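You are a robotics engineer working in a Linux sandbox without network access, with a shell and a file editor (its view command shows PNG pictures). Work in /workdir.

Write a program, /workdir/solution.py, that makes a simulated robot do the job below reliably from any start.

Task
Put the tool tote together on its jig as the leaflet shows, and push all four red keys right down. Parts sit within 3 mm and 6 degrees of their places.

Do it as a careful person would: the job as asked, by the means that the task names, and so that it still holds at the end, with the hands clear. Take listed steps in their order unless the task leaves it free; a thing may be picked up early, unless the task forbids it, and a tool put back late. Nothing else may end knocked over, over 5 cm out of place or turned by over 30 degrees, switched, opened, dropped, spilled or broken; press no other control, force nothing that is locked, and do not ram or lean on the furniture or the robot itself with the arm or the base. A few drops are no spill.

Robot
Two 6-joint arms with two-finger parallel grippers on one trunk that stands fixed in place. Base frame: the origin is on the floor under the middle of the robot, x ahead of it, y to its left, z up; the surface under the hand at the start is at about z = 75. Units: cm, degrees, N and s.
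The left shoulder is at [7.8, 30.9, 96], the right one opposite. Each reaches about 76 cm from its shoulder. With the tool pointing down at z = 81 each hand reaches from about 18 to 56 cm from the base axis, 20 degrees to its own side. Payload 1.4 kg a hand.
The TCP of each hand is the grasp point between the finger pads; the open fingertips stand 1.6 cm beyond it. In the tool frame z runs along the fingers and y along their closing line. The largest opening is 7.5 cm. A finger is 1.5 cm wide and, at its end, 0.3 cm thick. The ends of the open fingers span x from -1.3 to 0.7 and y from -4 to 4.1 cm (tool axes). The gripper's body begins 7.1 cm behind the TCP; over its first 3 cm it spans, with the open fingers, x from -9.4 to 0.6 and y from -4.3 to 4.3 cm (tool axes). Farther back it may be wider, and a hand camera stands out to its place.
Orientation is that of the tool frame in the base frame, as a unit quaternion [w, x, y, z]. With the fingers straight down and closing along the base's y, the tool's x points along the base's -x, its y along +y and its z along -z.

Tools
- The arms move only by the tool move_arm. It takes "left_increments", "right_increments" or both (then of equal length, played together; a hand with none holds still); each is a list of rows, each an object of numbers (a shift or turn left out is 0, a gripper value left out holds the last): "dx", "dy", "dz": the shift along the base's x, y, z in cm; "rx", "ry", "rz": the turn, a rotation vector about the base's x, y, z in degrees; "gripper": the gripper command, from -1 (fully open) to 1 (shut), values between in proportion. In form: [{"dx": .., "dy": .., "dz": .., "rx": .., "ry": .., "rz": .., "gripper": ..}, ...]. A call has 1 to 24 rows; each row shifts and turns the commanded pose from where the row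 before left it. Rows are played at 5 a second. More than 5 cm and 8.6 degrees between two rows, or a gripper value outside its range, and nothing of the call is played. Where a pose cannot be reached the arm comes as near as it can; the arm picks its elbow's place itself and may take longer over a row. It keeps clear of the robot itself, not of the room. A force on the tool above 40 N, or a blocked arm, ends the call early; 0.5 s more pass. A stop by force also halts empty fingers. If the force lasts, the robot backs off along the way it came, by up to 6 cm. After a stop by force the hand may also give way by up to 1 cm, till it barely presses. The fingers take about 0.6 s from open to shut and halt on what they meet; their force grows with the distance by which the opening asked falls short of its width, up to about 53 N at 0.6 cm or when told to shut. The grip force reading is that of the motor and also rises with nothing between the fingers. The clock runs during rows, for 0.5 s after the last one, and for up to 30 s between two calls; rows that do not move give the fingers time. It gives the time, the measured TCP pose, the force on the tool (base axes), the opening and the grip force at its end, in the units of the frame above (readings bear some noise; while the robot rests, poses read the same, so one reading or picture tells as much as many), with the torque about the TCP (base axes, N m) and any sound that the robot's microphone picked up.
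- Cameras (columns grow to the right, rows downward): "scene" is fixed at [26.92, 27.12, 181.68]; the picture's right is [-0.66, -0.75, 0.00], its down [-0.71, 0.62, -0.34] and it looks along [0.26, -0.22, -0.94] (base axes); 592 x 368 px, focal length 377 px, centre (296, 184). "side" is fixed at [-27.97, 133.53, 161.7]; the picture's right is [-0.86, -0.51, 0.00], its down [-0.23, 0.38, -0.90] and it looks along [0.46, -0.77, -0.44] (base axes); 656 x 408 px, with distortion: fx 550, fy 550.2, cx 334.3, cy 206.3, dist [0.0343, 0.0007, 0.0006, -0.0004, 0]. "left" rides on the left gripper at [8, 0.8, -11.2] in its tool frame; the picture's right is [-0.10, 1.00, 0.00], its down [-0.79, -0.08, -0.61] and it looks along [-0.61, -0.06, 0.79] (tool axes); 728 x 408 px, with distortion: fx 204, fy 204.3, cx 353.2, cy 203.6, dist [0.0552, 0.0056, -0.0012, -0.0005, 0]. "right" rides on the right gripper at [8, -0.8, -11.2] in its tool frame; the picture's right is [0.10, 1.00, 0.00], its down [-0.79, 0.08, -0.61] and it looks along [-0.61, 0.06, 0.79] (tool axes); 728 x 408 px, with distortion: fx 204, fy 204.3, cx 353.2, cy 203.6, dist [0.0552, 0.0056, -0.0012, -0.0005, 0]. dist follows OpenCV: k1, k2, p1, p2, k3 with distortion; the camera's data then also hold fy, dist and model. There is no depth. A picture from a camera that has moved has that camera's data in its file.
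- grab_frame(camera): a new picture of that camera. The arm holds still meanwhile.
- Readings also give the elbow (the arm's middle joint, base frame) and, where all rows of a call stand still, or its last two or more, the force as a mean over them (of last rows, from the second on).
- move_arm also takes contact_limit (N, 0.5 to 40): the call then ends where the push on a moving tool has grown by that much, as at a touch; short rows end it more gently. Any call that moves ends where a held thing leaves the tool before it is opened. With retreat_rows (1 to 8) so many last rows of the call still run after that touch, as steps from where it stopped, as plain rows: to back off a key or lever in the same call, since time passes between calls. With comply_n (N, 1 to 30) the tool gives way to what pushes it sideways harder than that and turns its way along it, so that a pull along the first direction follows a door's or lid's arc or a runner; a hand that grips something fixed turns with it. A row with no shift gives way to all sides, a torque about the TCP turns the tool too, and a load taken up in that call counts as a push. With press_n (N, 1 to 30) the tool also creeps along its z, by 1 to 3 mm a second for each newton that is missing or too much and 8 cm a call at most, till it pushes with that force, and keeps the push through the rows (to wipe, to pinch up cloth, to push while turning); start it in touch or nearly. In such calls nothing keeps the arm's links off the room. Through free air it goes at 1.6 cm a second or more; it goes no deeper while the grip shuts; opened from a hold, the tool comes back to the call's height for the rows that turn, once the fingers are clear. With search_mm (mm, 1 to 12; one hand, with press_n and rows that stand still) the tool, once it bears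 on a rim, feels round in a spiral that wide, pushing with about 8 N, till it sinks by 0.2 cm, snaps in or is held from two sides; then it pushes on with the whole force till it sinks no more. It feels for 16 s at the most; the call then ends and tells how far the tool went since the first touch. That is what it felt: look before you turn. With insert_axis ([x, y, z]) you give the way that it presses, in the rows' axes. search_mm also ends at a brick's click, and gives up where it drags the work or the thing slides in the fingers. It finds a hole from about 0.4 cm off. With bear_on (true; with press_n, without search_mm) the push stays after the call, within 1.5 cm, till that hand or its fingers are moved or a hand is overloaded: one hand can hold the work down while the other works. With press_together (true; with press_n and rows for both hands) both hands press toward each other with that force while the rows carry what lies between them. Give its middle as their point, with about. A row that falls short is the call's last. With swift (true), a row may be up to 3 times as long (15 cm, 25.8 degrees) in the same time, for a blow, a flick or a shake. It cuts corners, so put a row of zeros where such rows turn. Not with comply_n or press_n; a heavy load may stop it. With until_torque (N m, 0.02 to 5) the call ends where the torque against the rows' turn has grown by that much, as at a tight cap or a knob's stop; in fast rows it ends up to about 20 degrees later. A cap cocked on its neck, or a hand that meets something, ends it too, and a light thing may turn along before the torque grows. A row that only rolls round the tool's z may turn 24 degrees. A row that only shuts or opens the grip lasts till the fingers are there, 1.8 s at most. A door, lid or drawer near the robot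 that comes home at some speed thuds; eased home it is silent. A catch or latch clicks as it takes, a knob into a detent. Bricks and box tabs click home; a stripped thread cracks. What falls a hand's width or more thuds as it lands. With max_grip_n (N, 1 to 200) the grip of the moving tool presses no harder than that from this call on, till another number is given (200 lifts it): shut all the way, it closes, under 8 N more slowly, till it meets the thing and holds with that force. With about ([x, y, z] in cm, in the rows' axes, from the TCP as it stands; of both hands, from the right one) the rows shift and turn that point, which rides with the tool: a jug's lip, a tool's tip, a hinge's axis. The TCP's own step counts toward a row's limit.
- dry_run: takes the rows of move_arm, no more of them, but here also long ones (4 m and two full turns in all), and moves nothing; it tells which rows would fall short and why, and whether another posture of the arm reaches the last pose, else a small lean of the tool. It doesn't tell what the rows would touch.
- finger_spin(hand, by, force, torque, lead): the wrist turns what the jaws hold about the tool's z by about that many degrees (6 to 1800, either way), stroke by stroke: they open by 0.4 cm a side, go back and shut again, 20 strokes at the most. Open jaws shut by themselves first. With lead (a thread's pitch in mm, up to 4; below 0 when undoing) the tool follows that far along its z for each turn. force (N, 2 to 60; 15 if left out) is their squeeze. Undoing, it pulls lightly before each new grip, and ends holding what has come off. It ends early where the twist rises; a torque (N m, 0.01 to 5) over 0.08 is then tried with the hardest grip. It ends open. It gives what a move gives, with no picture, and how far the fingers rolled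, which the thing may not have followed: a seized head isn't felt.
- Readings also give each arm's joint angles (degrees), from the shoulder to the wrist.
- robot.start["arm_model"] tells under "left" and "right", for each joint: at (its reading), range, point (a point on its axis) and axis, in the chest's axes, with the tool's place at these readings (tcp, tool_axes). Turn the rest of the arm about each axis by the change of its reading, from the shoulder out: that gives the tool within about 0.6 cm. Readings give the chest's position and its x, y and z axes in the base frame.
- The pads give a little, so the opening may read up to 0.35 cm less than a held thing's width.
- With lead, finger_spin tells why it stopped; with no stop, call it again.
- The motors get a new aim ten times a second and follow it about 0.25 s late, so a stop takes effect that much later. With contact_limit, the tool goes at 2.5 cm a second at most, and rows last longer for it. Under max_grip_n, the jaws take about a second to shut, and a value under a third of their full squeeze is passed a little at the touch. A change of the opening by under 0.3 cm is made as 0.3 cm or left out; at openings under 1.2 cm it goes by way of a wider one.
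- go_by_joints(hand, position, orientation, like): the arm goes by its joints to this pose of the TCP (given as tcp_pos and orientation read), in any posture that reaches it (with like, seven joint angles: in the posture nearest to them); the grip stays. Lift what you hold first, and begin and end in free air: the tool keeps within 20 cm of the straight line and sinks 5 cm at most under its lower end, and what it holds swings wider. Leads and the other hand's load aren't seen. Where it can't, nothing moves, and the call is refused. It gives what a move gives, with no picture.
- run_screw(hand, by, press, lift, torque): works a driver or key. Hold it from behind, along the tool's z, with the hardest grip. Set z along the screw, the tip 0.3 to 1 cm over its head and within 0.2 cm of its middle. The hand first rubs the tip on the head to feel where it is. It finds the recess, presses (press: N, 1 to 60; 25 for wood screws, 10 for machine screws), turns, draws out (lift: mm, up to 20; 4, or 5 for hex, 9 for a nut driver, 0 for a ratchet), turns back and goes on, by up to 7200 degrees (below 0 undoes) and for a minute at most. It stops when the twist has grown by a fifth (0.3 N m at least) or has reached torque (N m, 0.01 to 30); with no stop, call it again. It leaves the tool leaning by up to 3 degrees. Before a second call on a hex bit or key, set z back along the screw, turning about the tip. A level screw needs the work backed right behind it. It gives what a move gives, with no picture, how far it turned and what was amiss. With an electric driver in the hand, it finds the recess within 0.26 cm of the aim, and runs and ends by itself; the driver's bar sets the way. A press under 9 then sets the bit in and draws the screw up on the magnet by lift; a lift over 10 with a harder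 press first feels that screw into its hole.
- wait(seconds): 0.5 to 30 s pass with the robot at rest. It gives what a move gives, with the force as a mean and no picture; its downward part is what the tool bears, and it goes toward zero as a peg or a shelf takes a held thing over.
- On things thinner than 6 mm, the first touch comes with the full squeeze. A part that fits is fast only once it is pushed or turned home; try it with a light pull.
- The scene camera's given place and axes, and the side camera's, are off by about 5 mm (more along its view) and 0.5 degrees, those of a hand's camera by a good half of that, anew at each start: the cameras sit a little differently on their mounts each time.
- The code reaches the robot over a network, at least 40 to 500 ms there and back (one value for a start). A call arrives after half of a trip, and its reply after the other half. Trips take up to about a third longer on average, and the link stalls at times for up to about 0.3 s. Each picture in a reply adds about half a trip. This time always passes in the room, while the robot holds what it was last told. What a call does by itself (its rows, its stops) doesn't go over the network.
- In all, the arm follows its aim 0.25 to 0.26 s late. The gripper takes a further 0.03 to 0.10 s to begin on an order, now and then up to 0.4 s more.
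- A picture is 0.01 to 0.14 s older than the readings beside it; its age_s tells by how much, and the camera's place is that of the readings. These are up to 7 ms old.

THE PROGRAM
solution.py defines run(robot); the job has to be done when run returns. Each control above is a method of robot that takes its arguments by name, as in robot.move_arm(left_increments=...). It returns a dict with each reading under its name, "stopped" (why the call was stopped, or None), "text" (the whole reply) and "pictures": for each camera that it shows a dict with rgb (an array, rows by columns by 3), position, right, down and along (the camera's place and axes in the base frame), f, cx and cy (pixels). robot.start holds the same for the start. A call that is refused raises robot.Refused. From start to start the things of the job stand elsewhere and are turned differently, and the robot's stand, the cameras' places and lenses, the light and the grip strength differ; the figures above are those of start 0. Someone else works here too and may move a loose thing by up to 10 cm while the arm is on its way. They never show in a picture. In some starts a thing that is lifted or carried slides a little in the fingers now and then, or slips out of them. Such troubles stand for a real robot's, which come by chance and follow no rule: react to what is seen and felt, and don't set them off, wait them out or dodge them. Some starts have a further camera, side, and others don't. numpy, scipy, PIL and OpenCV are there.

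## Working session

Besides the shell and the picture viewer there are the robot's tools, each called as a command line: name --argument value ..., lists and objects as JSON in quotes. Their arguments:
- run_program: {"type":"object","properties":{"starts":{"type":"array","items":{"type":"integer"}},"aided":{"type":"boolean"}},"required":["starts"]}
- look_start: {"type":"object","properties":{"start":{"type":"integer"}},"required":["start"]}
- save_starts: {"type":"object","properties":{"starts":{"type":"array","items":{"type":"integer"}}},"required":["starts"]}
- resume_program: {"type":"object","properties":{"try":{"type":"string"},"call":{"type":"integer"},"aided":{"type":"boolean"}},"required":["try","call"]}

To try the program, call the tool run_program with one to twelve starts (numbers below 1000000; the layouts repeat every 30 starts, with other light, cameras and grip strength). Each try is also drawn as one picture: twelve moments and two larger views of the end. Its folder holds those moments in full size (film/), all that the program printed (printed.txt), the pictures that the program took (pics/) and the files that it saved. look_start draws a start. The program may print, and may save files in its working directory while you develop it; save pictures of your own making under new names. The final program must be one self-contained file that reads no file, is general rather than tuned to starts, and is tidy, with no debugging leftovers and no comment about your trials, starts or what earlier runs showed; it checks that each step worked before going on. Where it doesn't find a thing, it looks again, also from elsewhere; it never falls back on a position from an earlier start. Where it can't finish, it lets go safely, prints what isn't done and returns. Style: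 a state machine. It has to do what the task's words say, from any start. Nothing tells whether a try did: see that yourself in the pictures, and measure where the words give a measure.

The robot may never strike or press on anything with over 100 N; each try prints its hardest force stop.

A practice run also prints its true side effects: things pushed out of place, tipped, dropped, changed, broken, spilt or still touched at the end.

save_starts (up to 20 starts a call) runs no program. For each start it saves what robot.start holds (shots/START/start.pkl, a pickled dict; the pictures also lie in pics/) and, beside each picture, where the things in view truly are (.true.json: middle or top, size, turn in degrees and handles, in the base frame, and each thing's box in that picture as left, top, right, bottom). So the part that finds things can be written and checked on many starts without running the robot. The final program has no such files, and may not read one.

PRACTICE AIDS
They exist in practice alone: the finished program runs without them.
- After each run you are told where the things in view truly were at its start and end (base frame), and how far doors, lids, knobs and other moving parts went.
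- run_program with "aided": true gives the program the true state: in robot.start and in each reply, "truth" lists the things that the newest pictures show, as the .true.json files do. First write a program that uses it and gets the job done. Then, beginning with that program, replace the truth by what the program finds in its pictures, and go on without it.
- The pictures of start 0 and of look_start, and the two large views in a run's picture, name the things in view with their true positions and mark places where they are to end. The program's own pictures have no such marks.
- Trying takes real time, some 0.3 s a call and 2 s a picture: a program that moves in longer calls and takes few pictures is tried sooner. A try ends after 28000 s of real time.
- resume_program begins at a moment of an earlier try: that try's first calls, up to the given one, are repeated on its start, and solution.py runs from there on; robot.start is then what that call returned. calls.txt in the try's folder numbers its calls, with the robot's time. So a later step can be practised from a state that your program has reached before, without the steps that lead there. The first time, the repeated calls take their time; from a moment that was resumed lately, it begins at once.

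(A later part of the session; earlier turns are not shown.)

```bash
cd /workdir; sed -n 930,1360p solution.py
```

```text
LINE_ERROR = 0.3
# Below this share of agreeing edges a picture is not believed.
POOR_FIT = 0.3


def climb(score, start, doubt, rounds=5, count=240):
    """The best-scoring pose near the start, by drawing ever narrower samples."""
    random, middle = np.random.default_rng(0), np.zeros(6)
    for _ in range(rounds):
        trials = random.multivariate_normal(middle, doubt, count)
        best = trials[np.argsort(-score(start @ twist(trials)))[:count // 12]]
        middle, doubt = best.mean(0), 0.8 * np.cov(best.T) + 0.1 * doubt
    return start @ twist(middle)


def tone_agreement(view, points, tones, cameras):
    """Correlation of the points' own tones with the picture, for each pose of the camera."""
    seen = sample(view.tone, view.project(points, cameras)) * TONE_WEIGHTS
    seen, tones = seen - seen.mean(-2, keepdims=True), (tones - tones.mean(0)) * TONE_WEIGHTS
    return (seen * tones).sum((-1, -2)) / (np.linalg.norm(seen, axis=(-1, -2)) * np.linalg.norm(tones) + 1e-9)


class Body:
    """A thing with a pose: fixed, lying loose, or riding in the hand that holds it.

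    Its guide is the slot that it was last pushed into, until it has been seen to sit there."""

    def __init__(self, name, shape, place=None):
        self.name, self.shape, self.known = name, shape, place is not None
        self.local = self.last_rest = place if self.known else np.eye(4)
        self.holder = self.block = self.slot = self.guide = None

    @property
    def pose(self):
        return self.holder.pose @ self.local if self.holder else self.local

    @property
    def solid(self):
        return self.shape, self.pose


class World:
    """The bodies and the arms, with one covariance over all that is unknown about them."""

    def __init__(self, fixed, parts):
        self.fixed, self.parts, self.arms = fixed, parts, []
        self.finger, self.carriage, self.palm = finger_shape(), carriage_shape(), palm_shape()
        self.wrist, self.limb = wrist_shape(), limb_shape()
        self.table = Shape([box(-23, 19, -50, 50, -3, -BOARD_THICKNESS)], "pine", 50)
        for k, part in enumerate(parts):
            part.block = np.arange(6 * k, 6 * k + 6)
        self.cov = np.diag(np.r_[np.tile(spread(0.01, 0.05), len(parts)), Arm.DOUBT, Arm.DOUBT] ** 2)

    @property
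    def bodies(self):
        return self.fixed + [part for part in self.parts if part.known]

    def find_jig(self, view):
        """The pose of the robot's base frame from a fixed camera, and how well the jig matches there."""
        solids = [body.solid for body in self.bodies] + [(self.table, np.eye(4))]
        above = np.array(list(itertools.product(np.arange(-22.3, 19, 1.5), np.arange(-49.3, 50, 1.5), [30])))
        reach, which, _ = cast(solids, above, np.tile(-Z, (len(above), 1)))
        points, tones = above - np.outer(reach, Z), np.array([TONES[shape.material] for shape, _ in solids])[which]

        def score(jigs):
            return np.concatenate([tone_agreement(view, points, tones, inverse(batch) @ view.pose)
                                   for batch in np.array_split(jigs, len(jigs) // 200 + 1)])

        guesses = np.array([shift(x, y, TABLE_HEIGHT + BOARD_THICKNESS) @ spin("z", angle * DEG) for x, y, angle
                            in itertools.product(range(34, 70, 3), range(-27, 28, 3), range(-24, 25, 8))])
        jig = climb(score, guesses[score(guesses).argmax()], np.diag(spread((2, 2, 0), (0, 0, 4)) ** 2))
        return inverse(jig), score(jig[None])[0]

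    def link(self, body):
        out = body.holder.link(len(self.cov)) if body.holder else np.zeros((6, len(self.cov)))
        if body.block is not None:
            out[:, body.block] = adjoint(body.pose)
        return out

    def loosen(self, parts, sigmas, frame=None):
        """Allows for an unseen motion of the parts, all as one, in the axes of a frame."""
        frame = shift(parts[0].pose[:3, 3]) if frame is None else frame
        effect = np.zeros((len(self.cov), 6))
        for part in parts:
            effect[part.block] = adjoint(inverse(part.pose) @ frame) * sigmas
        self.cov = self.cov + effect @ effect.T

    def assume(self, part, place, sigmas, frame=None, holder=None):
        """Forgets what was known of a part and starts from a new guess."""
        part.holder, part.known = holder, True
        part.local = inverse(holder.pose) @ place if holder else place
        self.cov = self.cov.copy()
        self.cov[part.block], self.cov[:, part.block] = 0, 0
        self.loosen([part], sigmas, frame)

    def relabel(self, part, turn):
        """Describes a part by a turn that leaves it the same."""
        change = np.eye(len(self.cov))
        change[np.ix_(part.block, part.block)] = adjoint(inverse(turn))
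        part.local, self.cov = part.local @ turn, change @ self.cov @ change.T

    def doubt(self, part):
        """Standard deviations of a part's pose, in its own axes."""
        link = adjoint(inverse(part.pose)) @ self.link(part)
        return np.sqrt(np.diag(link @ self.cov @ link.T))

    def age(self, arm):
        """An arm's passing errors change as it moves."""
        keep = np.exp(-arm.travelled / (15 * DEG) - min(arm.travelled / DEG, 0.1))
        block, arm.travelled = arm.block[-6:], 0.0
        scale = np.ones(len(self.cov))
        scale[block] = keep
        self.cov = self.cov * scale * scale[:, None]
        self.cov[block, block] += (1 - keep ** 2) * (0.15 * DEG) ** 2
        arm.errors = arm.errors * np.array([1, 1, 1, keep])[:, None]
        arm.refresh()

    def save(self):
        return self.cov, [dict(vars(thing)) for thing in self.parts + self.arms]

    def restore(self, saved):
        self.cov = saved[0]
        for thing, state in zip(self.parts + self.arms, saved[1]):
            vars(thing).update(state)

    def correct(self, step):
        for arm in self.arms:
            arm.correct(step)
        for part in self.parts:
            part.local = part.local @ twist(step[part.block])

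    def hand_solids(self, arm, tool=None, opening=None):
        tool, half = arm.pose if tool is None else tool, shift(0, (opening or arm.opening) / 2, 0)
        jaws = (tool @ half, tool @ np.diag([1, -1, 1, 1]) @ half)
        return [*itertools.product((self.finger, self.carriage), jaws), (self.palm, tool)]

    def arm_solids(self, arm, tool=None):
        """The whole of an arm, roughly, as it stands in the way of the other one."""
        tool = arm.pose if tool is None else tool
        limbs = arm.base @ arm.chain(arm.angles_for(tool))[1:3]
        return self.hand_solids(arm, tool) + [(self.wrist, tool)] + [(self.limb, limb) for limb in limbs]

    def solids(self, arm, without=None):
        return [body.solid for body in self.bodies if body is not without] + self.hand_solids(arm) + self.arm_solids(arm.other)

    def absorb(self, arm, view, fingers=False):
        """Moves the estimate until the model's edges lie on the picture's, and notes the share that do."""
        bodies, size = self.bodies, len(self.cov)
        camera = arm.link(size, camera=True)
        links = np.array([self.link(body) for body in bodies] + [arm.link(size)] * 2) - camera
        doubts = links @ self.cov @ links.transpose(0, 2, 1)
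        moved, view.pose = np.zeros(size), arm.camera
        blind = view.blind_spot(self.hand_solids(arm)[2 * fingers:])
        blind = np.maximum(blind, np.minimum(view.blind_spot(self.arm_solids(arm.other)[:2]), 1))
        for scale in (8, 4, 2, 1.2, 0.7):
            solids = self.solids(arm)
            which, index, points, pixels, normals = view.edges(solids, range(len(bodies) + 2 * fingers))
            local = np.array([solids[i][0].points[k] for i, k in zip(which, index)])
            lines = np.unique([(i, solids[i][0].lines[k]) for i, k in zip(which, index)], axis=0, return_inverse=True)[1]
            gradient = view.gradient(points, normals)
            slopes = np.c_[gradient, np.cross(points, gradient)]
            doubt = np.sqrt(np.einsum("ni,nij,nj->n", slopes, doubts[which], slopes))
            if scale > 1.2 and (doubt > scale / 2).sum() < 10:
                continue
            width = np.clip(1.5 * doubt, min(scale, 1), scale)
            offsets, strengths, plain = view.find_edges(solids, pixels, normals, int(3 * scale + 1), blind)
            trust = np.minimum(strengths / 0.35, 1) * np.sqrt(strengths / (strengths[:, :1] + 1e-6))
            for _ in range(4):
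                frames = np.array([frame for _, frame in self.solids(arm)])[which]
                now = view.project(carry(frames, local[:, None])[:, 0])
                gaps = offsets - ((now - pixels) * normals).sum(1)[:, None]
                weights = trust / (1 + (gaps / width[:, None]) ** 2) ** 2
                pick = np.arange(len(gaps)), weights.argmax(1)
                gap, weight = gaps[pick], weights[pick] / (1.5 * width) ** 2
                weight /= 1 + LINE_ERROR ** 2 * np.bincount(lines, weight)[lines]
                information, pull = np.zeros((size, size)), np.zeros(size)
                for i in np.unique(which):
                    own = which == i
                    weighted = slopes[own].T * weight[own]
                    information += links[i].T @ (weighted @ slopes[own]) @ links[i]
                    pull += links[i].T @ (weighted @ gap[own])
                system = np.eye(size) + self.cov @ information
                step = np.linalg.solve(system, self.cov @ pull - moved)
                self.correct(step)
                moved, view.pose = moved + step, arm.camera
        self.cov = np.linalg.solve(system, self.cov)
        self.cov = (self.cov + self.cov.T) / 2
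        agrees = (np.abs(gap) < 1) & (strengths[pick] > 0.1)
        votes = plain * np.minimum(6 / np.bincount(lines)[lines], 1)
        view.fit = agrees[plain].mean()
        view.shares = {body: np.average(agrees, weights=votes * (which == i))
                       for i, body in enumerate(bodies) if votes[which == i].sum() > 8}

    def align(self, arm, view):
        """Brings a camera that is far off near enough for its edges to be matched."""
        view.pose = arm.camera
        solids = self.solids(arm) + [(self.table, np.eye(4))]
        rays = view.rays(view.grid(9).reshape(-1, 2))
        reach, which, _ = cast(solids, view.pose[:3, 3], rays)
        tones = np.array([TONES[shape.material] for shape, _ in solids])[which]
        use = (which >= 0) & (tones[:, 2] > TONES["black"][2])
        points = view.pose[:3, 3] + rays[use] * reach[use, None]
        link = adjoint(inverse(view.pose)) @ arm.link(len(self.cov), camera=True)
        doubt = link @ self.cov @ link.T
        found = climb(lambda cameras: tone_agreement(view, points, tones[use], cameras), view.pose,
                      doubt + np.diag(spread(0.3, 1) ** 2), rounds=7)
        step = apart(inverse(view.pose) @ found, np.eye(4))
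        self.correct(self.cov @ link.T @ np.linalg.solve(doubt, step))

    def look(self, arm, fingers=False):
        """Takes a picture with the arm's camera and learns from it."""
        for each in self.arms:
            self.age(each)
        view = View(arm.robot.grab_frame(camera=arm.name)["pictures"][arm.name])
        before, enough = self.save(), POOR_FIT
        if fingers:
            self.align(arm, view)
        self.absorb(arm, view, fingers)
        if view.fit < POOR_FIT and not fingers:
            self.restore(before)
            self.cov = self.cov + np.diag(np.isin(np.arange(len(self.cov)), arm.block[-6:]) * DEG ** 2)
            self.align(arm, view)
            self.absorb(arm, view)
            enough = 2 * POOR_FIT
        if view.fit < enough:
            self.restore(before)
            view.pose, view.fit, view.shares = arm.camera, 0.0, {}
        self.balance(arm, view)
        return view

    def recapture(self, arm, view, part, sigmas, frame, guesses):
        """Where a part's edges agree badly, tries whether it has moved by more than was allowed for."""
        before, shares = self.save(), view.shares
        pixels, outcomes = view.project(carry(part.pose, part.shape.outline)), [(max(shares[part] + 0.17, 0.45), before, shares)]
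        for guess in (part.pose, *guesses):
            part.local = part.local @ inverse(part.pose) @ guess
            self.loosen([part], sigmas, frame)
            self.absorb(arm, view)
            if np.linalg.norm(view.project(carry(part.pose, part.shape.outline)) - pixels, axis=1).max() > 1.5:
                outcomes.append((view.shares.get(part, 0), self.save(), view.shares))
            self.restore(before)
        _, best, view.shares = max(outcomes, key=lambda outcome: outcome[0])
        self.restore(best)
        view.pose = arm.camera
        return best is not before

    def balance(self, arm, view):
        """Takes the camera's colour cast from the blue of the board."""
        pixels = view.grid(16).reshape(-1, 2)
        on_board = (cast(self.solids(arm), view.pose[:3, 3], view.rays(pixels))[1] == 0) & (sample(view.glare, pixels) == 0)
        if on_board.sum() > 40:
            arm.tint = np.median(sample(view.tone, pixels[on_board]), axis=0)[:2] - TONES["blue"][:2]
        view.tint = arm.tint

    def is_gone(self, arm, view, part):
        """Whether much of a part's place shows in a picture, with neither its colour nor its edges."""
        outline = view.project(carry(part.pose, part.shape.outline))
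        low, high = np.clip([outline.min(0), outline.max(0)], 3, view.size - 4)
        pixels = np.stack(np.meshgrid(*np.linspace(low, high, 45).T), -1).reshape(-1, 2)
        rays = view.rays(pixels)
        reach = cast([part.solid], view.pose[:3, 3], rays)[0]
        whole = cv2.erode(np.isfinite(reach).reshape(45, 45).astype(np.uint8), np.ones((3, 3))).ravel() > 0
        alike = sample(view.looks_like(part.shape.material).astype(np.float32), pixels)
        hidden = cv2.dilate(view.blind_spot(self.hand_solids(arm)), np.ones((7, 7))) + view.glare
        inner = whole & (reach < cast(self.solids(arm, part), view.pose[:3, 3], rays)[0])
        inner &= (alike > 0.5) | (sample(hidden, pixels) == 0)
        shows = inner.mean() * np.prod(high - low) > 40 and inner.sum() * view.contains(outline).mean() > 0.4 * whole.sum()
        return shows and view.fit >= POOR_FIT and alike[inner].mean() < 0.3 and view.shares.get(part, 0) < 0.5

    def gaps(self, points, ignore=(), enough=3.0, more=()):
        """The gap from each point to the bodies that no hand holds, and to further solids."""
        flat = points.reshape(-1, 3)
        gaps = np.full(len(flat), float(enough))
        for shape, frame in [body.solid for body in self.bodies if not body.holder and body not in ignore] + [*more]:
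            hull = carry(frame, np.array(list(itertools.product(*zip(shape.low, shape.high)))))
            near = np.flatnonzero(flat[:, 2] < hull[:, 2].max() + enough)
            near = near[((flat[near] > hull.min(0) - enough) & (flat[near] < hull.max(0) + enough)).all(1)]
            if len(near):
                gaps[near] = np.minimum(gaps[near], shape.distance(carry(inverse(frame), flat[near])))
        return gaps.reshape(points.shape[:-1])


def slid(part):
    """How far a part may have moved between the pads, in their axes; a small one can also sit askew."""
    return spread((0.5, 0.02, 0.5), (3, 6, 3) if part.name == "key" else (0.3, 6, 0.5))


def unrest(world, part, frame):
    """How far a part may be from a guess that has it lying level, in its own axes: more so if it may lean on something."""
    points = carry(frame, part.shape.outline)
    leans = (np.abs(points[:, :2] - BOARD_MIDDLE) > BOARD_REACH).any() or world.gaps(points, [part, world.fixed[0]]).min() < 0.3
    upward, lengthwise = frame[2, :3] ** 2, np.eye(3)[(part.shape.high - part.shape.low).argmax()]
    tilts = np.where(lengthwise, 15, 5) if leans else 1
    return spread(1.5 * (1 - upward) + (0.3 if leans else 0.05) * upward, tilts * (1 - upward) + 8 * upward)


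class Finder:
    """Looks in one picture for a part whose place is not known, by its colour and its silhouette."""

    def __init__(self, world, arm, view, part):
        self.world, self.view, self.part, self.shape = world, view, part, part.shape
        self.eye, self.solids = view.pose[:3, 3], world.solids(arm, part)
        self.alike = view.looks_like(part.shape.material).astype(np.uint8)
        self.explained = view.blind_spot([solid for solid in self.solids if solid[0].material == self.shape.material]) > 0
        self.explained |= view.blind_spot(world.hand_solids(arm)) > 1
        self.probes = part.shape.outline[::len(part.shape.outline) // 70 + 1]
        self.depth = self.off_colour = None

    def on_level(self, rays, height):
        return self.eye + rays * ((height - self.eye[2]) / np.minimum(rays[:, 2:], -1e-3))

    def patches(self, near):
        """Pixels of each unexplained patch of the right colour over the work area, the likeliest first."""
        mask = cv2.morphologyEx(self.alike * ~self.explained, cv2.MORPH_OPEN, np.ones((3, 3)))
        labels, found = cv2.connectedComponents(mask)[1], []
        for label in np.flatnonzero(np.bincount(labels.ravel())[1:] > 30) + 1:
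            pixels = np.argwhere(labels == label)[:, ::-1].astype(float)
            rays = self.view.rays(pixels)
            spots = self.on_level(rays, 1.0)
            rim = (-0.5, -0.5) if self.shape.material in ("pine", "beech") else (4, 12)
            inside = (np.abs(spots[:, :2] - BOARD_MIDDLE) < BOARD_REACH + rim).all(1)
            inside &= np.linalg.norm(spots - self.eye, axis=1) < 45
            distances = np.zeros(1) if near is None else np.linalg.norm(np.cross(near - self.eye, rays), axis=1)
            if self.part.holder:
                inside = distances < np.linalg.norm(self.shape.high - self.shape.low) / 2 + 5
            distance = distances.min()
            if inside.sum() > 30 and distance < 2:
                found.append((inside.sum() / (0.3 + distance), pixels[inside]))
        return [pixels for _, pixels in sorted(found, key=lambda entry: -entry[0])[:4]]

    def score(self, rays, frames):
        """The share of the rays that each pose covers, less what it puts where the part cannot be."""
        origins = np.repeat(carry(inverse(frames), self.eye[None]), len(rays), axis=1)
        directions = rays @ frames[:, :3, :3]
        covered = np.isfinite(self.shape.cast(origins.reshape(-1, 3), directions.reshape(-1, 3))[0])
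        points = carry(frames, self.probes)
        pixels = self.view.project(points)
        shows = sample(self.depth, pixels / 4) > np.linalg.norm(points - self.eye, axis=-1) - 0.4
        wrong = np.where(shows & self.view.contains(pixels), sample(self.off_colour, pixels), 0.1)
        sunk = np.minimum(-self.world.gaps(points, enough=0), 0.5)
        return covered.reshape(len(frames), -1).mean(1) - 2 * wrong.mean(1) - 4 * sunk.mean(1)

    def overlaps(self, patch, frames):
        """What each pose's silhouette shares with the patch, over what the two cover together."""
        extent = np.vstack([patch, self.view.project(carry(frames, self.probes)).reshape(-1, 2)])
        low, high = np.clip([extent.min(0) - 2, extent.max(0) + 2], 0, self.view.size - 1).astype(int)
        stride = int(np.sqrt(np.prod(high - low) / 8000)) + 1
        pixels = np.mgrid[low[0]:high[0] + 1:stride, low[1]:high[1] + 1:stride].reshape(2, -1).T
        pixels = pixels[~self.explained[pixels[:, 1], pixels[:, 0]]]
        rays, alike = self.view.rays(pixels.astype(float)), self.alike[pixels[:, 1], pixels[:, 0]] > 0
        own = alike & (cKDTree(patch).query(pixels, distance_upper_bound=2)[0] < 2)
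        depth = cast(self.solids, self.eye, rays)[0]
        hits = np.array([cast([(self.shape, frame)], self.eye, rays)[0] < depth + 0.2 for frame in frames])
        return (hits & alike).sum(1) / np.maximum((hits | own).sum(1), 1)

    def stretch(self, patch, start, sigmas):
        """Adjusts a pose until its silhouette reaches as far as the patch does, in every direction."""
        def flatten(points):
            local = carry(inverse(self.view.pose), points)
            return local[:, :2] / np.maximum(local[:, 2:], 1e-3) * self.view.focal

        def misfit(step):
            beyond = (flatten(carry(start @ twist(step * sigmas), points)) @ directions).max(0) - reach.max(0) - 0.5
            return np.r_[np.where(cut_off, np.minimum(beyond, 0), beyond), step]

        points, flat = np.vstack(self.shape.corners), flatten(self.eye + self.view.rays(patch))
        angles = np.arange(24) * 15 * DEG
        directions = np.linalg.inv(np.linalg.cholesky(np.cov(flat.T) + np.eye(2))).T @ [np.cos(angles), np.sin(angles)]
        directions /= np.linalg.norm(directions, axis=0)
        reach = flat @ directions
        tips = patch[reach.argmax(0)]
        cut_off = ~self.view.contains(tips, 3) | (sample(self.depth, tips / 4) < np.linalg.norm(start[:3, 3] - self.eye) - 4)
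        return start @ twist(least_squares(misfit, np.zeros(6), bounds=(-3, 3), loss="soft_l1", max_nfev=25).x * sigmas)

    def slides(self, patch):
        """Poses that could account for a patch if the part has sunk and swung between the pads."""
        pads, rays = self.part.holder.pose @ CONTACT, self.view.rays(patch[::len(patch) // 160 + 1])
        downhill, held = pads[:3, 1] * pads[2, 1] - Z, inverse(pads) @ self.part.pose
        for fall in np.array([0, 0.15, 0.3]) * min(np.linalg.norm(self.shape.high - self.shape.low), 18):
            yield climb(lambda trials: self.score(rays, trials @ held), shift(fall * downhill) @ pads,
                        np.diag((2 * slid(self.part)) ** 2), 4, 120) @ held, 0

    def guesses(self, patch):
        """Poses that could account for a patch, each with a bonus for being likely."""
        middle = (self.shape.low + self.shape.high) / 2
        size = np.linalg.norm(self.shape.high - middle)
        headings = spin("z", np.linspace(0, 2 * np.pi, int(9 * size), endpoint=False))
        all_rays = self.view.rays(patch)
        rays = all_rays[::len(patch) // 160 + 1]
        sigmas = spread((0.3, 0.3, 0.01), (0.1, 0.1, 20 / size))
        for k, rest in enumerate(KINDS[self.part.name].rests):
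            spots = self.on_level(all_rays, carry(rest, middle[None])[0, 2])
            spots = spots[np.unique(np.floor(spots[:, :2] / (0.4 + size / 25)), axis=0, return_index=True)[1]]
            centred = pose(rest[:3, :3]) @ shift(-middle)
            frames = (shift(spots[::len(spots) // 70 + 1])[:, None] @ headings).reshape(-1, 4, 4)
            scores = np.concatenate([self.score(rays[::3], batch @ centred)
                                     for batch in np.array_split(frames, len(frames) // 1500 + 1)])
            first = frames[scores.argmax()]
            second = frames[(scores - (frames[:, :3, 0] @ first[:3, 0] > 0.7)).argmax()]
            for start in (first, second):
                found = climb(lambda trials: self.score(rays, trials @ centred), start, np.diag(sigmas ** 2), 3, 120)
                yield found @ centred, 0.03 * (k == 0)
                yield self.stretch(patch, found @ centred, unrest(self.world, self.part, found @ centred)), 0.03 * (k == 0)
        yield self.part.last_rest, 0.1
        if self.part.name == "key":
            yield from ((shift(RACK[0], RACK[1] + y, 3 - KEY_NECK), 0.05) for y in POCKETS)

    def candidates(self, near=None):
        """Up to three different poses that fit the likeliest patch, each with its merit."""
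        for patch in self.patches(near):
            if self.depth is None:
                grid = self.view.grid(4)
                depth = cast(self.solids, self.eye, self.view.rays(grid.reshape(-1, 2)))[0].reshape(grid.shape[:2])
                self.depth = cv2.erode(np.minimum(depth, 999).astype(np.float32), np.ones((2, 2)))
                self.off_colour = np.clip(cv2.distanceTransform(1 - self.alike, cv2.DIST_L2, 3) / 3 - 0.25, 0, 1)
            frames, bonuses = map(np.array, zip(*(self.slides if self.part.holder else self.guesses)(patch)))
            merits, found = self.overlaps(patch, frames) + bonuses, []
            for k in np.argsort(-merits):
                alike = [frames[k] @ turn for turn in KINDS[self.part.name].turns]
                if merits[k] > max(0.35, merits.max() - 0.15) and all(
                        np.abs(apart(frame, other) / spread(0.6, 15)).max() > 1 for frame in alike for other, _ in found):
                    found.append((frames[k], merits[k]))
            if found:
                return found[:3]
        return []

# ---------------------------------------------------------------- keeping clear of things

# Degrees by which an arm may swing across the robot's front to work down at the board.
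MOST_SWING = 60
CROSSING_GAP = 1.8
```

```bash
cd /workdir; sed -n 1360,1850p solution.py
```

```text
CROSSING_GAP = 1.8
# The x and z of the front edge of the plate that carries the arms.
TRUNK_EDGE = np.array([16, 85.5])


class Grasp(NamedTuple):
    """A way to take a part: the turn under which it is seen, the tool's pose on it, and the opening."""
    merit: float
    arm: Arm
    part: Body
    turn: np.ndarray
    hold: np.ndarray
    opening: float


def gripped_width(part, hold):
    hold = squared(hold)
    pads = carry(hold, np.array(list(itertools.product((-0.3, 0.15, 0.6), [0], (0.3, 0.65, 1.0, 1.4)))))
    return sum(20 - part.shape.cast(pads - 20 * way, np.tile(way, (len(pads), 1)))[0].min()
               for way in (hold[:3, 1], -hold[:3, 1]))


def backed_off(tool, distance):
    """The tool drawn back, half along its fingers and half upward."""
    back = Z - 0.7 * tool[:3, 2]
    return shift(np.multiply.outer(distance, back / np.linalg.norm(back))) @ tool


class Planner:
    """Checks and finds ways for a hand, and for what it carries, among the known bodies."""

    def __init__(self, world):
        self.world, self.failed = world, []
        self.backdrop = Shape([box(17.5, 60, -90, 90, -BOARD_THICKNESS, 27)], "white", 50), SAME

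    def arm_gaps(self, arm, angles, opening, ignore=(), load=None, more=()):
        """The least gap of the hand, its load, the wrist and the forearm in each posture; the board may come nearer."""
        world = self.world
        points = hand_points(opening) if load is None else np.vstack([hand_points(opening), load])
        trunk = (carry(arm.flange(angles), points)[..., ::2] - TRUNK_EDGE).max(-1)
        frames = arm.base @ arm.chain(angles + arm.error(angles, arm.side))
        points = np.concatenate([carry(arm.place(angles), points), carry(frames[..., 4, :, :], drum_points())], -2)
        joints = frames[..., :3, 3]
        limbs = np.concatenate([np.linspace(joints[..., k, :], joints[..., k + 1, :], 5, axis=-2) for k in (2, 3)], -2)
        more, ignore = [*more, self.backdrop], [*ignore, world.fixed[0]]
        beside = (np.abs(points[..., :2] - BOARD_MIDDLE) - BOARD_REACH).max(-1)
        above = np.minimum(np.maximum(points[..., 2], beside), points[..., 2] + BOARD_THICKNESS)
        return np.min([world.gaps(points, ignore, 3.0, more).min(-1), above.min(-1) + 0.6, trunk.min(-1),
                       world.gaps(limbs, ignore, 8.0, more).min(-1) - 5], axis=0)

    def in_the_way(self, arm, tools=()):
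        """The solids of the other arm and its load, where it is and at further poses."""
        other = arm.other
        return [solid for tool in (other.pose, *tools) for solid in self.world.arm_solids(other, tool)
                + ([(other.held.shape, tool @ other.held.local)] if other.held else [])]

    def ladder(self, arm, foot, opening, load):
        """Postures that rise from a pose for as long as they stay clear, aslant if they must, and their gaps."""
        heights, ladders = np.arange(0, 26, 0.8), []
        rises = [np.outer(heights, Z + slant) for slant in (0 * Z, -0.3 * X, 0.3 * Y, -0.3 * Y, 0.3 * X, -foot[:3, 2])]
        for rise in [*rises, np.outer(heights, Z) - np.outer(np.minimum(heights, 2.4), Z + foot[:3, 2])]:
            rungs = arm.angles_for(shift(rise) @ foot)
            rungs = arm.eased_in(rungs, rungs[:1])
            gaps = self.arm_gaps(arm, rungs, opening, load=load, more=self.in_the_way(arm))
            ladders.append((rungs, gaps, min(gaps[0] - 0.2, 0.8) - np.minimum.accumulate(gaps)))
            if ladders[-1][2].max() < 0 and gaps.max() > CROSSING_GAP:
                break
        least = max(min(squeeze[5] for _, _, squeeze in ladders), 0) + 1e-6
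        ladders = [(rungs[squeeze < min(least, 0.6)], gaps[squeeze < min(least, 0.6)]) for rungs, gaps, squeeze in ladders]
        return max(ladders, key=lambda ladder: (ladder[1].max() > CROSSING_GAP, len(ladder[1])))

    def withdraw(self, arm):
        """Raises an empty hand off whatever it is at."""
        rungs = self.ladder(arm, arm.pose, arm.opening, np.zeros((0, 3)))[0][:6]
        if len(rungs) > 1:
            arm.sweep(rungs, 0.8)

    def objection(self, arm, postures):
        """What the robot would have against running through some postures."""
        postures = postures[np.unique(np.linspace(0, len(postures) - 1, 22).round().astype(int))]
        text = arm.robot.dry_run(**{arm.name + "_increments": arm.rows(postures, (99, 180))})["text"]
        return text if "would meet" in text else ""

    def crossings(self):
        """Heights at which to cross over, each with two bends to the path and the gap to keep: the plainest first."""
        levels, random = (-9, 3, 6, 9, 12, 15, 18, 21, 25, 30), np.random.default_rng(0)
        yield from ((level, np.zeros((2, 6)), CROSSING_GAP) for level in levels)
        for k in range(300):
            bends = random.normal(size=(2, 6)) * [[1], [0.5]] * (12, 20, 20, 20, 12, 12) * min(0.4 + k / 100, 1.5) * DEG
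            yield random.choice(levels), bends, CROSSING_GAP if k < 150 else 1.0

    def travel(self, arm, goal, opening=None):
        """Takes the hand to a pose by the lowest way that is clear: up, across by the joints, and down."""
        if arm.room(arm.angles_for(goal)) < -3:
            raise Setback(f"the {arm.name} arm cannot reach that far")
        load = carry(arm.held.local, arm.held.shape.outline) if arm.held else np.zeros((0, 3))
        widest, more, objections = max(arm.opening, opening or 0), self.in_the_way(arm), 0
        ladders = [self.ladder(arm, arm.pose, arm.opening, load), self.ladder(arm, goal, opening or arm.opening, load)]
        levels = [carry(arm.place(rungs), np.vstack([hand_points(widest), load]))[..., 2].min(1) for rungs, _ in ladders]
        for level, bends, margin in self.crossings():
            (up, up_gaps), (down, down_gaps) = [[column[:np.sum(heights < level) + 1] for column in ladder]
                                                for ladder, heights in zip(ladders, levels)]
            ends = np.array([up[-1], down[-1]])
            shares = np.linspace(0, 1, int((np.ptp(ends, axis=0).max() + 3 * np.abs(bends).max()) / (2 * DEG)) + 2)
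            across = np.c_[1 - shares, shares] @ ends + np.sin(np.outer(shares, (np.pi, 2 * np.pi))) @ bends
            across = arm.eased_in(across, ends)
            gaps = self.arm_gaps(arm, across, widest, load=load, more=more)
            if gaps.min() > margin and objections < 20:
                if not self.objection(arm, np.vstack([up[::3], across, down[::-3]])):
                    break
                objections += 1
        else:
            raise Setback(f"no clear way for the {arm.name} arm")
        for leg, gaps, width in ((up, up_gaps, None), (across, gaps, opening), (down[::-1], down_gaps, None)):
            if len(leg) > 1:
                arm.sweep(leg, 2.6 if gaps.min() > 1.5 else 1.3, width)

    def shown(self, arm, spots, tools, margin):
        """For each pose of an open hand, which spots lie within its picture and not behind its fingers."""
        eye, hand = arm.mount[:3, 3], self.world.hand_solids(arm, SAME, OPEN - margin / 25)
        free = np.isinf(cast(hand, eye, (carry(inverse(tools), spots) - eye).reshape(-1, 3))[0])
        return free.reshape(len(tools), -1) & arm.lens.contains(arm.lens.project(spots, tools @ arm.mount), margin)

    def vantage(self, arm, spots, toward, distance, busy=()):
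        """A pose from which the camera sees the spots, as nearly as it can from the given side and
        distance, and clear of the poses that the other hand is about to take."""
        world, other = self.world, arm.other
        tools = np.array([tool_at((0, 0, 0), heading, lean)
                          for heading in range(-90, 91, 15) for lean in range(-12, 61, 12)])
        sights = np.array([(across, -up, 1) for across in (-0.9, -0.45, 0, 0.45, 0.9) for up in (0.15, 0.55)])
        sights /= np.linalg.norm(sights, axis=1, keepdims=True)
        cameras, scales = tools @ arm.mount, np.array([1, 1.25, 1.55])[:, None, None]
        lines = sights @ np.swapaxes(cameras[:, :3, :3], 1, 2)
        eyes = spots.mean(0) - distance * scales[..., None] * lines
        tools = (shift(eyes - cameras[:, None, :3, 3]) @ tools[:, None]).reshape(-1, 4, 4)
        eyes, angles = eyes.reshape(-1, 3), arm.angles_for(tools)
        costs = np.arccos(np.clip(-lines @ toward / np.linalg.norm(toward), -1, 1)) + 0.6 * (scales - sights[:, 2])
        costs = costs.ravel() + 4 * (1 - self.shown(arm, spots, tools, 25).mean(1))
        costs += 0.08 * np.linalg.norm(angles - arm.angles, axis=1)
        order = np.argsort(costs)
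        order = order[(arm.room(angles[order]) > 3) & (angles[order, 2] > LEAST_BEND + EASY_MARGIN[2])]
        more = self.in_the_way(arm, busy) if len(busy) else []
        solids = [body.solid for body in world.bodies] + (world.arm_solids(other) if len(busy) else [])
        for batch in np.array_split(order, len(order) // 150 + 1):
            batch = batch[world.gaps(carry(tools[batch], hand_points(OPEN)[::11]), more=[*more, self.backdrop]).min(1) > 2.5]
            if not len(batch):
                continue
            sight = (spots - eyes[batch, None]).reshape(-1, 3)
            far = np.linalg.norm(sight, axis=1)
            hidden = cast(solids, np.repeat(eyes[batch], len(spots), 0), sight / far[:, None])[0] < far - 0.3
            hidden = hidden.reshape(len(batch), -1).mean(1)
            for k in np.argsort(costs[batch] + 3 * hidden)[:25]:
                if hidden[k] < 0.6 and self.arm_gaps(arm, angles[batch[k]], OPEN, more=more) > 2.2:
                    if not len(busy) or self.arms_pass(arm, angles[batch[k]], busy):
                        return tools[batch[k]]
        return None

    def arms_pass(self, arm, angles, busy):
        """Whether the robot lets an arm take a posture, with room to spare, and the other one its poses."""
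        other = arm.other
        postures = np.vstack([other.angles, other.angles_for(busy)])
        forearms = [np.linspace(*np.moveaxis(which.joint_lines(at)[0][..., 2:4, :], -2, 0), 8).reshape(-1, 3)
                    for which, at in ((arm, angles), (other, postures))]
        if cKDTree(forearms[0]).query(forearms[1])[0].min() < 20:
            return False
        own = arm.rows(np.linspace(arm.angles, angles + (3 * DEG * -arm.sign, 0, 0, 0, 0, 0), 8), (99, 180))
        theirs = other.rows(postures, (99, 180))
        reply = arm.robot.dry_run(**{arm.name + "_increments": own + [{}] * len(theirs),
                                     other.name + "_increments": [{}] * len(own) + theirs})
        return "other arm" not in reply["text"]

    def approach(self, part, hold):
        """How far the hand must back off from a hold to be clear of the part."""
        distances = np.arange(2, 9, 0.5)
        tips = carry(inverse(part.pose) @ backed_off(part.pose @ hold, distances), hand_points(0.0)[:40])
        clear = part.shape.distance(tips.reshape(-1, 3)).reshape(len(distances), -1).min(1) > 0.9
        return distances[np.argmax(clear)]

    def merit(self, arm, tools, opening, ignore):
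        """From 0 to 1 by how easily the hand gets to these poses; below 0 if it does not."""
        angles = arm.angles_for(tools)
        room = (min(arm.room(angles).min(), MOST_SWING + (arm.sign * angles[..., 0]).min() / DEG) + 2) / 10
        return room if room < 0 else min(room, (self.arm_gaps(arm, angles, opening, ignore).min() - 0.1) / 0.6, 1)

    def least_depth(self, arm, slot):
        """How far short of its place a held part must stop for the arm to keep off the other parts."""
        depths = np.arange(0, 2.1, 0.25)
        tools = shift(np.outer(-depths, slot.inward)) @ slot.goal @ inverse(arm.held.local)
        return depths[np.sum(self.arm_gaps(arm, arm.angles_for(tools[:-1]), arm.opening) < -0.1)]

    def blame(self, tool):
        """What speaks against a grasp for closing along the same line, or pointing the same way, as failed ones."""
        near = [other for other in self.failed if np.linalg.norm((tool - other)[:3, 3]) < 2]
        return sum((np.abs((tool * other)[:3, 1:3].sum(0)) > 0.94) @ (0.25, 0.1) for other in near)

    def grasps(self, arm, part, holds, place=None):
        """The ways to take a part where it is, or at another place, with one of the holds; the best first."""
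        found = []
        for (rank, hold), turn in itertools.product(enumerate(holds), KINDS[part.name].turns):
            tool = (part.pose if place is None else place) @ turn @ hold
            if tool[2, 2] > -0.4 or abs(tool[2, 1]) > 0.6 or arm.room(arm.angles_for(tool)) < -2:
                continue
            for slack, loss in ((2.2, 0), (1.4, 0.1), (0.8, 0.3)):
                opening = round(gripped_width(part, hold) + slack, 1)
                if not 0 < opening <= OPEN or part.shape.distance(carry(hold, hand_points(opening))).min() < 0.18:
                    break
                merit = self.merit(arm, backed_off(tool, np.linspace(0, self.approach(part, hold), 4)), opening, [part])
                if merit > 0:
                    loss += self.blame(tool) + 0.2 * rank / len(holds)
                    found.append(Grasp(merit - loss, arm, part, turn, hold, opening))
                if merit > 0.85:
                    break
            if sum(grasp.merit > 0.85 for grasp in found) > 7:
                break
        return sorted(found, key=lambda grasp: -grasp.merit)

    def free_places(self, part, sign):
        """Poses on free stretches of the board, the handiest for the arm on that side first."""
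        rest = KINDS[part.name].rests[0]
        if part.name == "key":
            spots = [(x, y + 3 * sign) for x in (-13, -16.5) for y in (0, -5, 5, -10, 10)]
            headings = [-90 - sign * angle for angle in (20, -5, 50, 90, -45, 135, -90, 180)]
        elif part.name == "handle":
            spots, headings = [(-2, 41), (-4, 39), (-1, 43), (-14.5, 8), (-17, 8), (-15, 0)], (0, 90, 70, 110)
        else:
            spots = itertools.product((-12, -6, 0, 6), sign * np.arange(-9, 43, 3))
            spots = sorted((spot for spot in spots if spot[0] < -10 or abs(spot[1]) > 19),
                           key=lambda spot: np.linalg.norm(spot - part.pose[:2, 3]))
            rest, headings = SAME, sorted((0, 180, 90, -90), key=lambda angle: -spin("z", angle * DEG)[:3, 0] @ part.pose[:3, 0])
        for heading, spot in itertools.product(headings, spots):
            place = shift(*spot, 0) @ spin("z", heading * DEG) @ rest
            points = carry(place, part.shape.outline)
            if (np.abs(points[:, :2] - BOARD_MIDDLE) < BOARD_REACH).all() and \
                    self.world.gaps(points, [part, self.world.fixed[0]]).min() > (2.5 if part.name == "key" else 1.0):
                yield place

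    def handy_places(self, part, arm, holds):
        """The free places at which the arm could take a part with one of the holds."""
        return list(itertools.islice((place for place in self.free_places(part, arm.sign) if any(
            grasp.merit > 0.6 for grasp in self.grasps(arm, part, holds, place))), 16))

    def setting_down(self, arm, part, hold, place, tilts, height=0.0):
        """The pose in which a hand can leave a part at a place, tilted about its length if it is to roll over."""
        opening = (arm.width if arm.held else gripped_width(part, hold)) + 0.8
        for turn, tilt in itertools.product(KINDS[part.name].turns, tilts):
            goal = place @ turn @ spin("z" if part.name == "key" else "x", tilt * DEG)
            goal = shift(0, 0, height - carry(goal, part.shape.points)[:, 2].min()) @ goal
            tools = backed_off(goal @ hold, np.array([0, 2, 4]))
            if tools[0, 2, 2] < -0.4 and self.merit(arm, tools, opening, [part]) > 0.4:
                return goal
        return None

    def relay(self, part, arm, holds):
        """A grasp on a part, and where to set it down so that the arm can then take it with one of the holds;
        failing that, so that it lies in the open and better turned."""
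        lifts = [grasp for mover in self.world.arms for grasp in self.grasps(mover, part, KINDS[part.name].lifts or holds)]
        if not lifts:
            return None
        handy, places = self.handy_places(part, arm, holds), list(self.free_places(part, arm.sign))
        tilts = (40, -40, 48, -48) if abs(part.pose[2, gripped_axis(holds[0])]) > 0.7 else (0,)
        plans = []
        for choice, loss in ((handy, 0), (places, 0.4)):
            for grasp in sorted(lifts, key=lambda grasp: -grasp.merit):
                if plans and grasp.merit - loss < plans[-1][0].merit:
                    break
                goals = (self.setting_down(grasp.arm, part, squared(grasp.hold), place, tilts) for place in choice)
                goal = next((goal for goal in goals if goal is not None), None)
                if goal is not None:
                    plans.append((grasp._replace(merit=grasp.merit - loss), goal))
        return plans[-1] if plans else None

    def plan(self, parts, arm, holds):
        """The best grasps on the parts, each with None, or with the place to set the part down at first."""
        plans = [(grasp, None) for part in parts for grasp in self.grasps(arm, part, holds)[:1]]
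        if not any(grasp.merit > 0.55 for grasp, _ in plans):
            plans += filter(None, (self.relay(part, arm, holds) for part in parts))
        return plans

    def obstacles(self, slot, shape):
        """The loose parts that lie where a part has to pass to get into its slot."""
        frames = np.concatenate([between(a, b, np.linspace(0, 1, 12)) for a, b in zip(slot.way, slot.way[1:])])
        swept = carry(frames, shape.outline).reshape(-1, 3)
        return [part for part in self.world.parts if part.known and not part.slot and not slot.has_taken(part)
                and part.shape.distance(carry(inverse(part.pose), swept)).min() < 0.7]

# ---------------------------------------------------------------- looking, taking and putting down

SEIZED = spread((0.05, 0.04, 0.05), (0.5, 0.5, 0.7))
SLIP = spread((0.06, 0.01, 0.06), (0.2, 0.8, 0.3))
NUDGED = spread((0.25, 0.25, 0.03), (0.7, 0.7, 4))
JOSTLED = spread((0.02, 0.02, 0.005), (0.15, 0.05, 0.1))
SHOVED = spread((0.02, 0.03, 0), (0, 0, 0.15))


def top_of(part):
    """Points spread over the upper half of a part."""
    spots = carry(part.pose, np.array(list(itertools.product(*np.linspace(part.shape.low, part.shape.high, 3).T))))
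    return spots[spots[:, 2] > spots[:, 2].mean() + 0.2]


def upright_at(part):
    return shift(centre_of(part)[:3, 3])


def broadside(part, arm):
    """The way from a part to where an arm's camera would see one of its gripped faces, from the front and above."""
    face = part.holder.pose[:3, 1]
    return face * np.sign(face @ (arm.pose - part.pose)[:3, 3]) + 0.6 * (Z - X)


def sway(*shifts):
    """Two small shifts to wiggle a part by."""
    return np.c_[np.array(shifts), np.zeros((2, 3))]


def rock(pivot, *turns):
    """Two small turns about a point to wiggle a part by."""
    return np.c_[np.cross(pivot, turns), np.array(turns)]


class Handling:
    """Single actions of the hands, each checked by the cameras."""

    def __init__(self, world):
        self.world, self.planner, self.observer = world, Planner(world), None

    def park(self, arm):
        """Takes an arm out of the way, and returns whether it got there."""
        with contextlib.suppress(Setback):
            if np.abs(arm.angles - arm.parked()).max() > 5 * DEG:
                self.planner.travel(arm, arm.place(arm.parked()))
            return True
        return False

    def go(self, arm, goal, opening=None):
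        """Travels with one arm, once the other is out of the way."""
        self.observer = None
        if not self.park(arm.other):
            self.park(arm)
            self.park(arm.other)
        self.planner.travel(arm, goal, opening)

    def post_observer(self, arm, tools, spots, toward, distance):
        """Brings the idle hand to where its camera sees the other one at work."""
        observer = arm.other
        tool = self.planner.vantage(observer, np.array(spots, float), np.array(toward), distance, tools)
        self.observer = None
        for _ in range(2):
            if tool is not None and self.observer is None:
                with contextlib.suppress(Setback):
                    self.planner.travel(observer, tool, OPEN)
                    self.observer = observer

    def find(self, arm, view, part, near=None):
        """Looks for a part in a picture, and keeps the pose whose silhouette and edges agree best."""
        world, part.known, part.guide = self.world, False, None
        before, outcomes = world.save(), []
        for place, merit in Finder(world, arm, view, part).candidates(near):
            world.assume(part, place, np.minimum(unrest(world, part, place), spread(0.4, 10)), place)
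            world.absorb(arm, view)
            if view.shares.get(part, merit - 0.2) > 0.35:
                outcomes.append((merit + 0.7 * view.shares.get(part, 0), world.save(), view.shares))
            world.restore(before)
        if outcomes:
            _, best, view.shares = max(outcomes, key=lambda outcome: outcome[0])
            world.restore(best)
        view.pose = arm.camera
        return part.known

    def observe(self, arm, fingers=False):
        """Looks, forgets loose parts that are gone from their places, and finds lost ones."""
        view = self.world.look(arm, fingers)
        if view.fit < POOR_FIT:
            return view
        for part in self.world.parts[1:]:
            if part.known and not part.holder and part.guide and view.shares.get(part, 1) < 0.6:
                self.world.recapture(arm, view, part, spread(0.08 + 0.2 * np.abs(part.guide.inward), 2),
                                     upright_at(part), part.guide.seats(part))
            if part.known and not part.holder and not part.slot and np.linalg.norm(part.pose[:3, 3] - view.pose[:3, 3]) < 35:
                part.known = not self.world.is_gone(arm, view, part)
        for kind in KINDS:
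            lost = [part for part in self.world.parts if part.name == kind and not part.known]
            while lost and self.find(arm, view, lost[0]):
                lost.pop(0)
        return view

    def look_at(self, arm, spots, toward, distance):
        tool = self.planner.vantage(arm, spots, toward, distance)
        if tool is not None:
            self.go(arm, tool, OPEN)
        return self.observe(arm)

    def review(self, arm):
        """Draws an empty hand back, and looks at what it has left behind."""
        with contextlib.suppress(Setback):
            self.planner.withdraw(arm)
        return [self.observe(eye) for eye in (arm, self.observer) if eye]

    def inspect(self, arm, part):
        """Looks closely at a loose part from above and works out anew how it lies, until all of it is in view."""
        face = part.pose[:3, 1] * (1, 1, 0) * (not KINDS[part.name].lifts)
        for aside in (0 * Z, -0.4 * X, 0.4 * Y):
            middle, spots = centre_of(part)[:3, 3], top_of(part)
            toward = Z + aside + face * np.sign(face @ (arm.base[:3, 3] + 30 * arm.sign * Y - middle))
            tool = self.planner.vantage(arm, spots, toward, 15 + 0.25 * np.ptp(spots, axis=0).max())
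            if tool is None:
                continue
            self.go(arm, tool, OPEN)
            part.known = False
            view = self.world.look(arm)
            if not self.find(arm, view, part, middle):
                part.known = True
                if self.world.is_gone(arm, view, part):
                    part.known = False
                    raise Setback(f"the {part.name} is no longer where it was")
            elif self.planner.shown(arm, top_of(part), arm.pose[None], 6).all() and view.shares.get(part, 0) > 0.6:
                return

    def confirm(self, arm, part):
        """Makes sure that a part still is where the hand is going."""
        before = part.pose
        self.world.loosen([part], 0.1 * NUDGED, upright_at(part))
        view = self.observe(arm)
        if not part.known or np.abs(apart(part.pose, before) / spread(1.0, 20)).max() > 1:
            raise Setback(f"the {part.name} is no longer where it was")
        return view

    def take(self, grasp):
        _, arm, part, turn, hold, opening = grasp
        self.world.relabel(part, turn)
        self.planner.failed.append(part.pose @ hold)
        self.go(arm, backed_off(part.pose @ hold, self.planner.approach(part, hold)), opening)
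        self.confirm(arm, part)
        arm.settle(backed_off(part.pose @ hold, self.planner.approach(part, hold)), 0.2, 1.5, tries=2)
        self.seize(arm, part, hold)
        self.planner.failed.pop()

    def seize(self, arm, part, hold):
        """Moves the open fingers straight to a hold and shuts them."""
        arm.slide(part.pose @ hold, 0.8)
        if np.linalg.norm(arm.miss(part.pose @ hold)[:3]) > 0.6:
            raise Setback(f"something keeps the fingers from the {part.name}")
        self.confirm(arm, part)
        arm.settle(part.pose @ hold, 0.1, 1.0, CONTACT[:3, 3], 3)
        opening = arm.opening
        arm.grip(0)
        if abs(arm.opening - gripped_width(part, hold) + 0.1) > 0.3:
            part.known = arm.opening > 0.3
            arm.grip(opening)
            self.world.loosen([part], NUDGED, upright_at(part))
            raise Setback(f"the fingers did not close on the {part.name}")
        self.world.assume(part, arm.pose @ inverse(squared(inverse(part.pose) @ arm.pose)), SEIZED, arm.pose @ CONTACT, arm)
        arm.held, arm.width = part, arm.opening

    def lift(self, arm):
        arm.held.last_rest, arm.held.guide = arm.held.pose, None
        arm.slide(shift(0, 0, 2.2) @ arm.pose, 0.6)
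        self.watch(arm)

    def has_lost(self, arm):
        """Whether the part has slipped out of the fingers; unless a slot keeps it, it counts as lost near the hand."""
        part = arm.held
        if part and arm.opening < arm.width - 0.5:
            self.world.assume(part, part.pose, spread(0.2, 2))
            arm.held, part.known = None, part.guide is not None and part.guide.has_taken(part)
        return part is not arm.held

    def watch(self, arm):
        """Measures how the part sits in the fingers."""
        part, before = arm.held, arm.held.local
        if self.has_lost(arm):
            raise Setback(f"the {part.name} slipped out of the fingers")
        tote = [fitted for fitted in self.world.parts if fitted.slot]
        self.world.loosen(tote, SHOVED)
        for fitted in tote:
            self.world.loosen([fitted], JOSTLED)
        self.world.loosen([part], SLIP * (1 if self.observer else 0.3), arm.pose @ CONTACT)
        eye = self.observer or arm
        view = self.observe(eye)
        share = view.shares.get(part, 1)
        if share < (0.65 if self.observer or part.name == "key" else 0.3 * (part.name == "end")):
            found = Finder(self.world, eye, view, part).candidates(centre_of(part)[:3, 3]) if share < 0.4 else []
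            self.world.recapture(eye, view, part, slid(part), arm.pose @ CONTACT, [place for place, _ in found])
        if self.observer:
            self.observe(arm)
        if np.abs(apart(inverse(part.local) @ CONTACT, inverse(before) @ CONTACT) / spread(1.5, 15)).max() > 1:
            raise Setback(f"the {part.name} has slid in the fingers")

    def offset(self, arm, goal, spot=(0, 0, 0)):
        """What is left to go for a spot of the held part: shift and turn."""
        return apart(goal @ shift(spot), arm.held.pose @ shift(spot))
```

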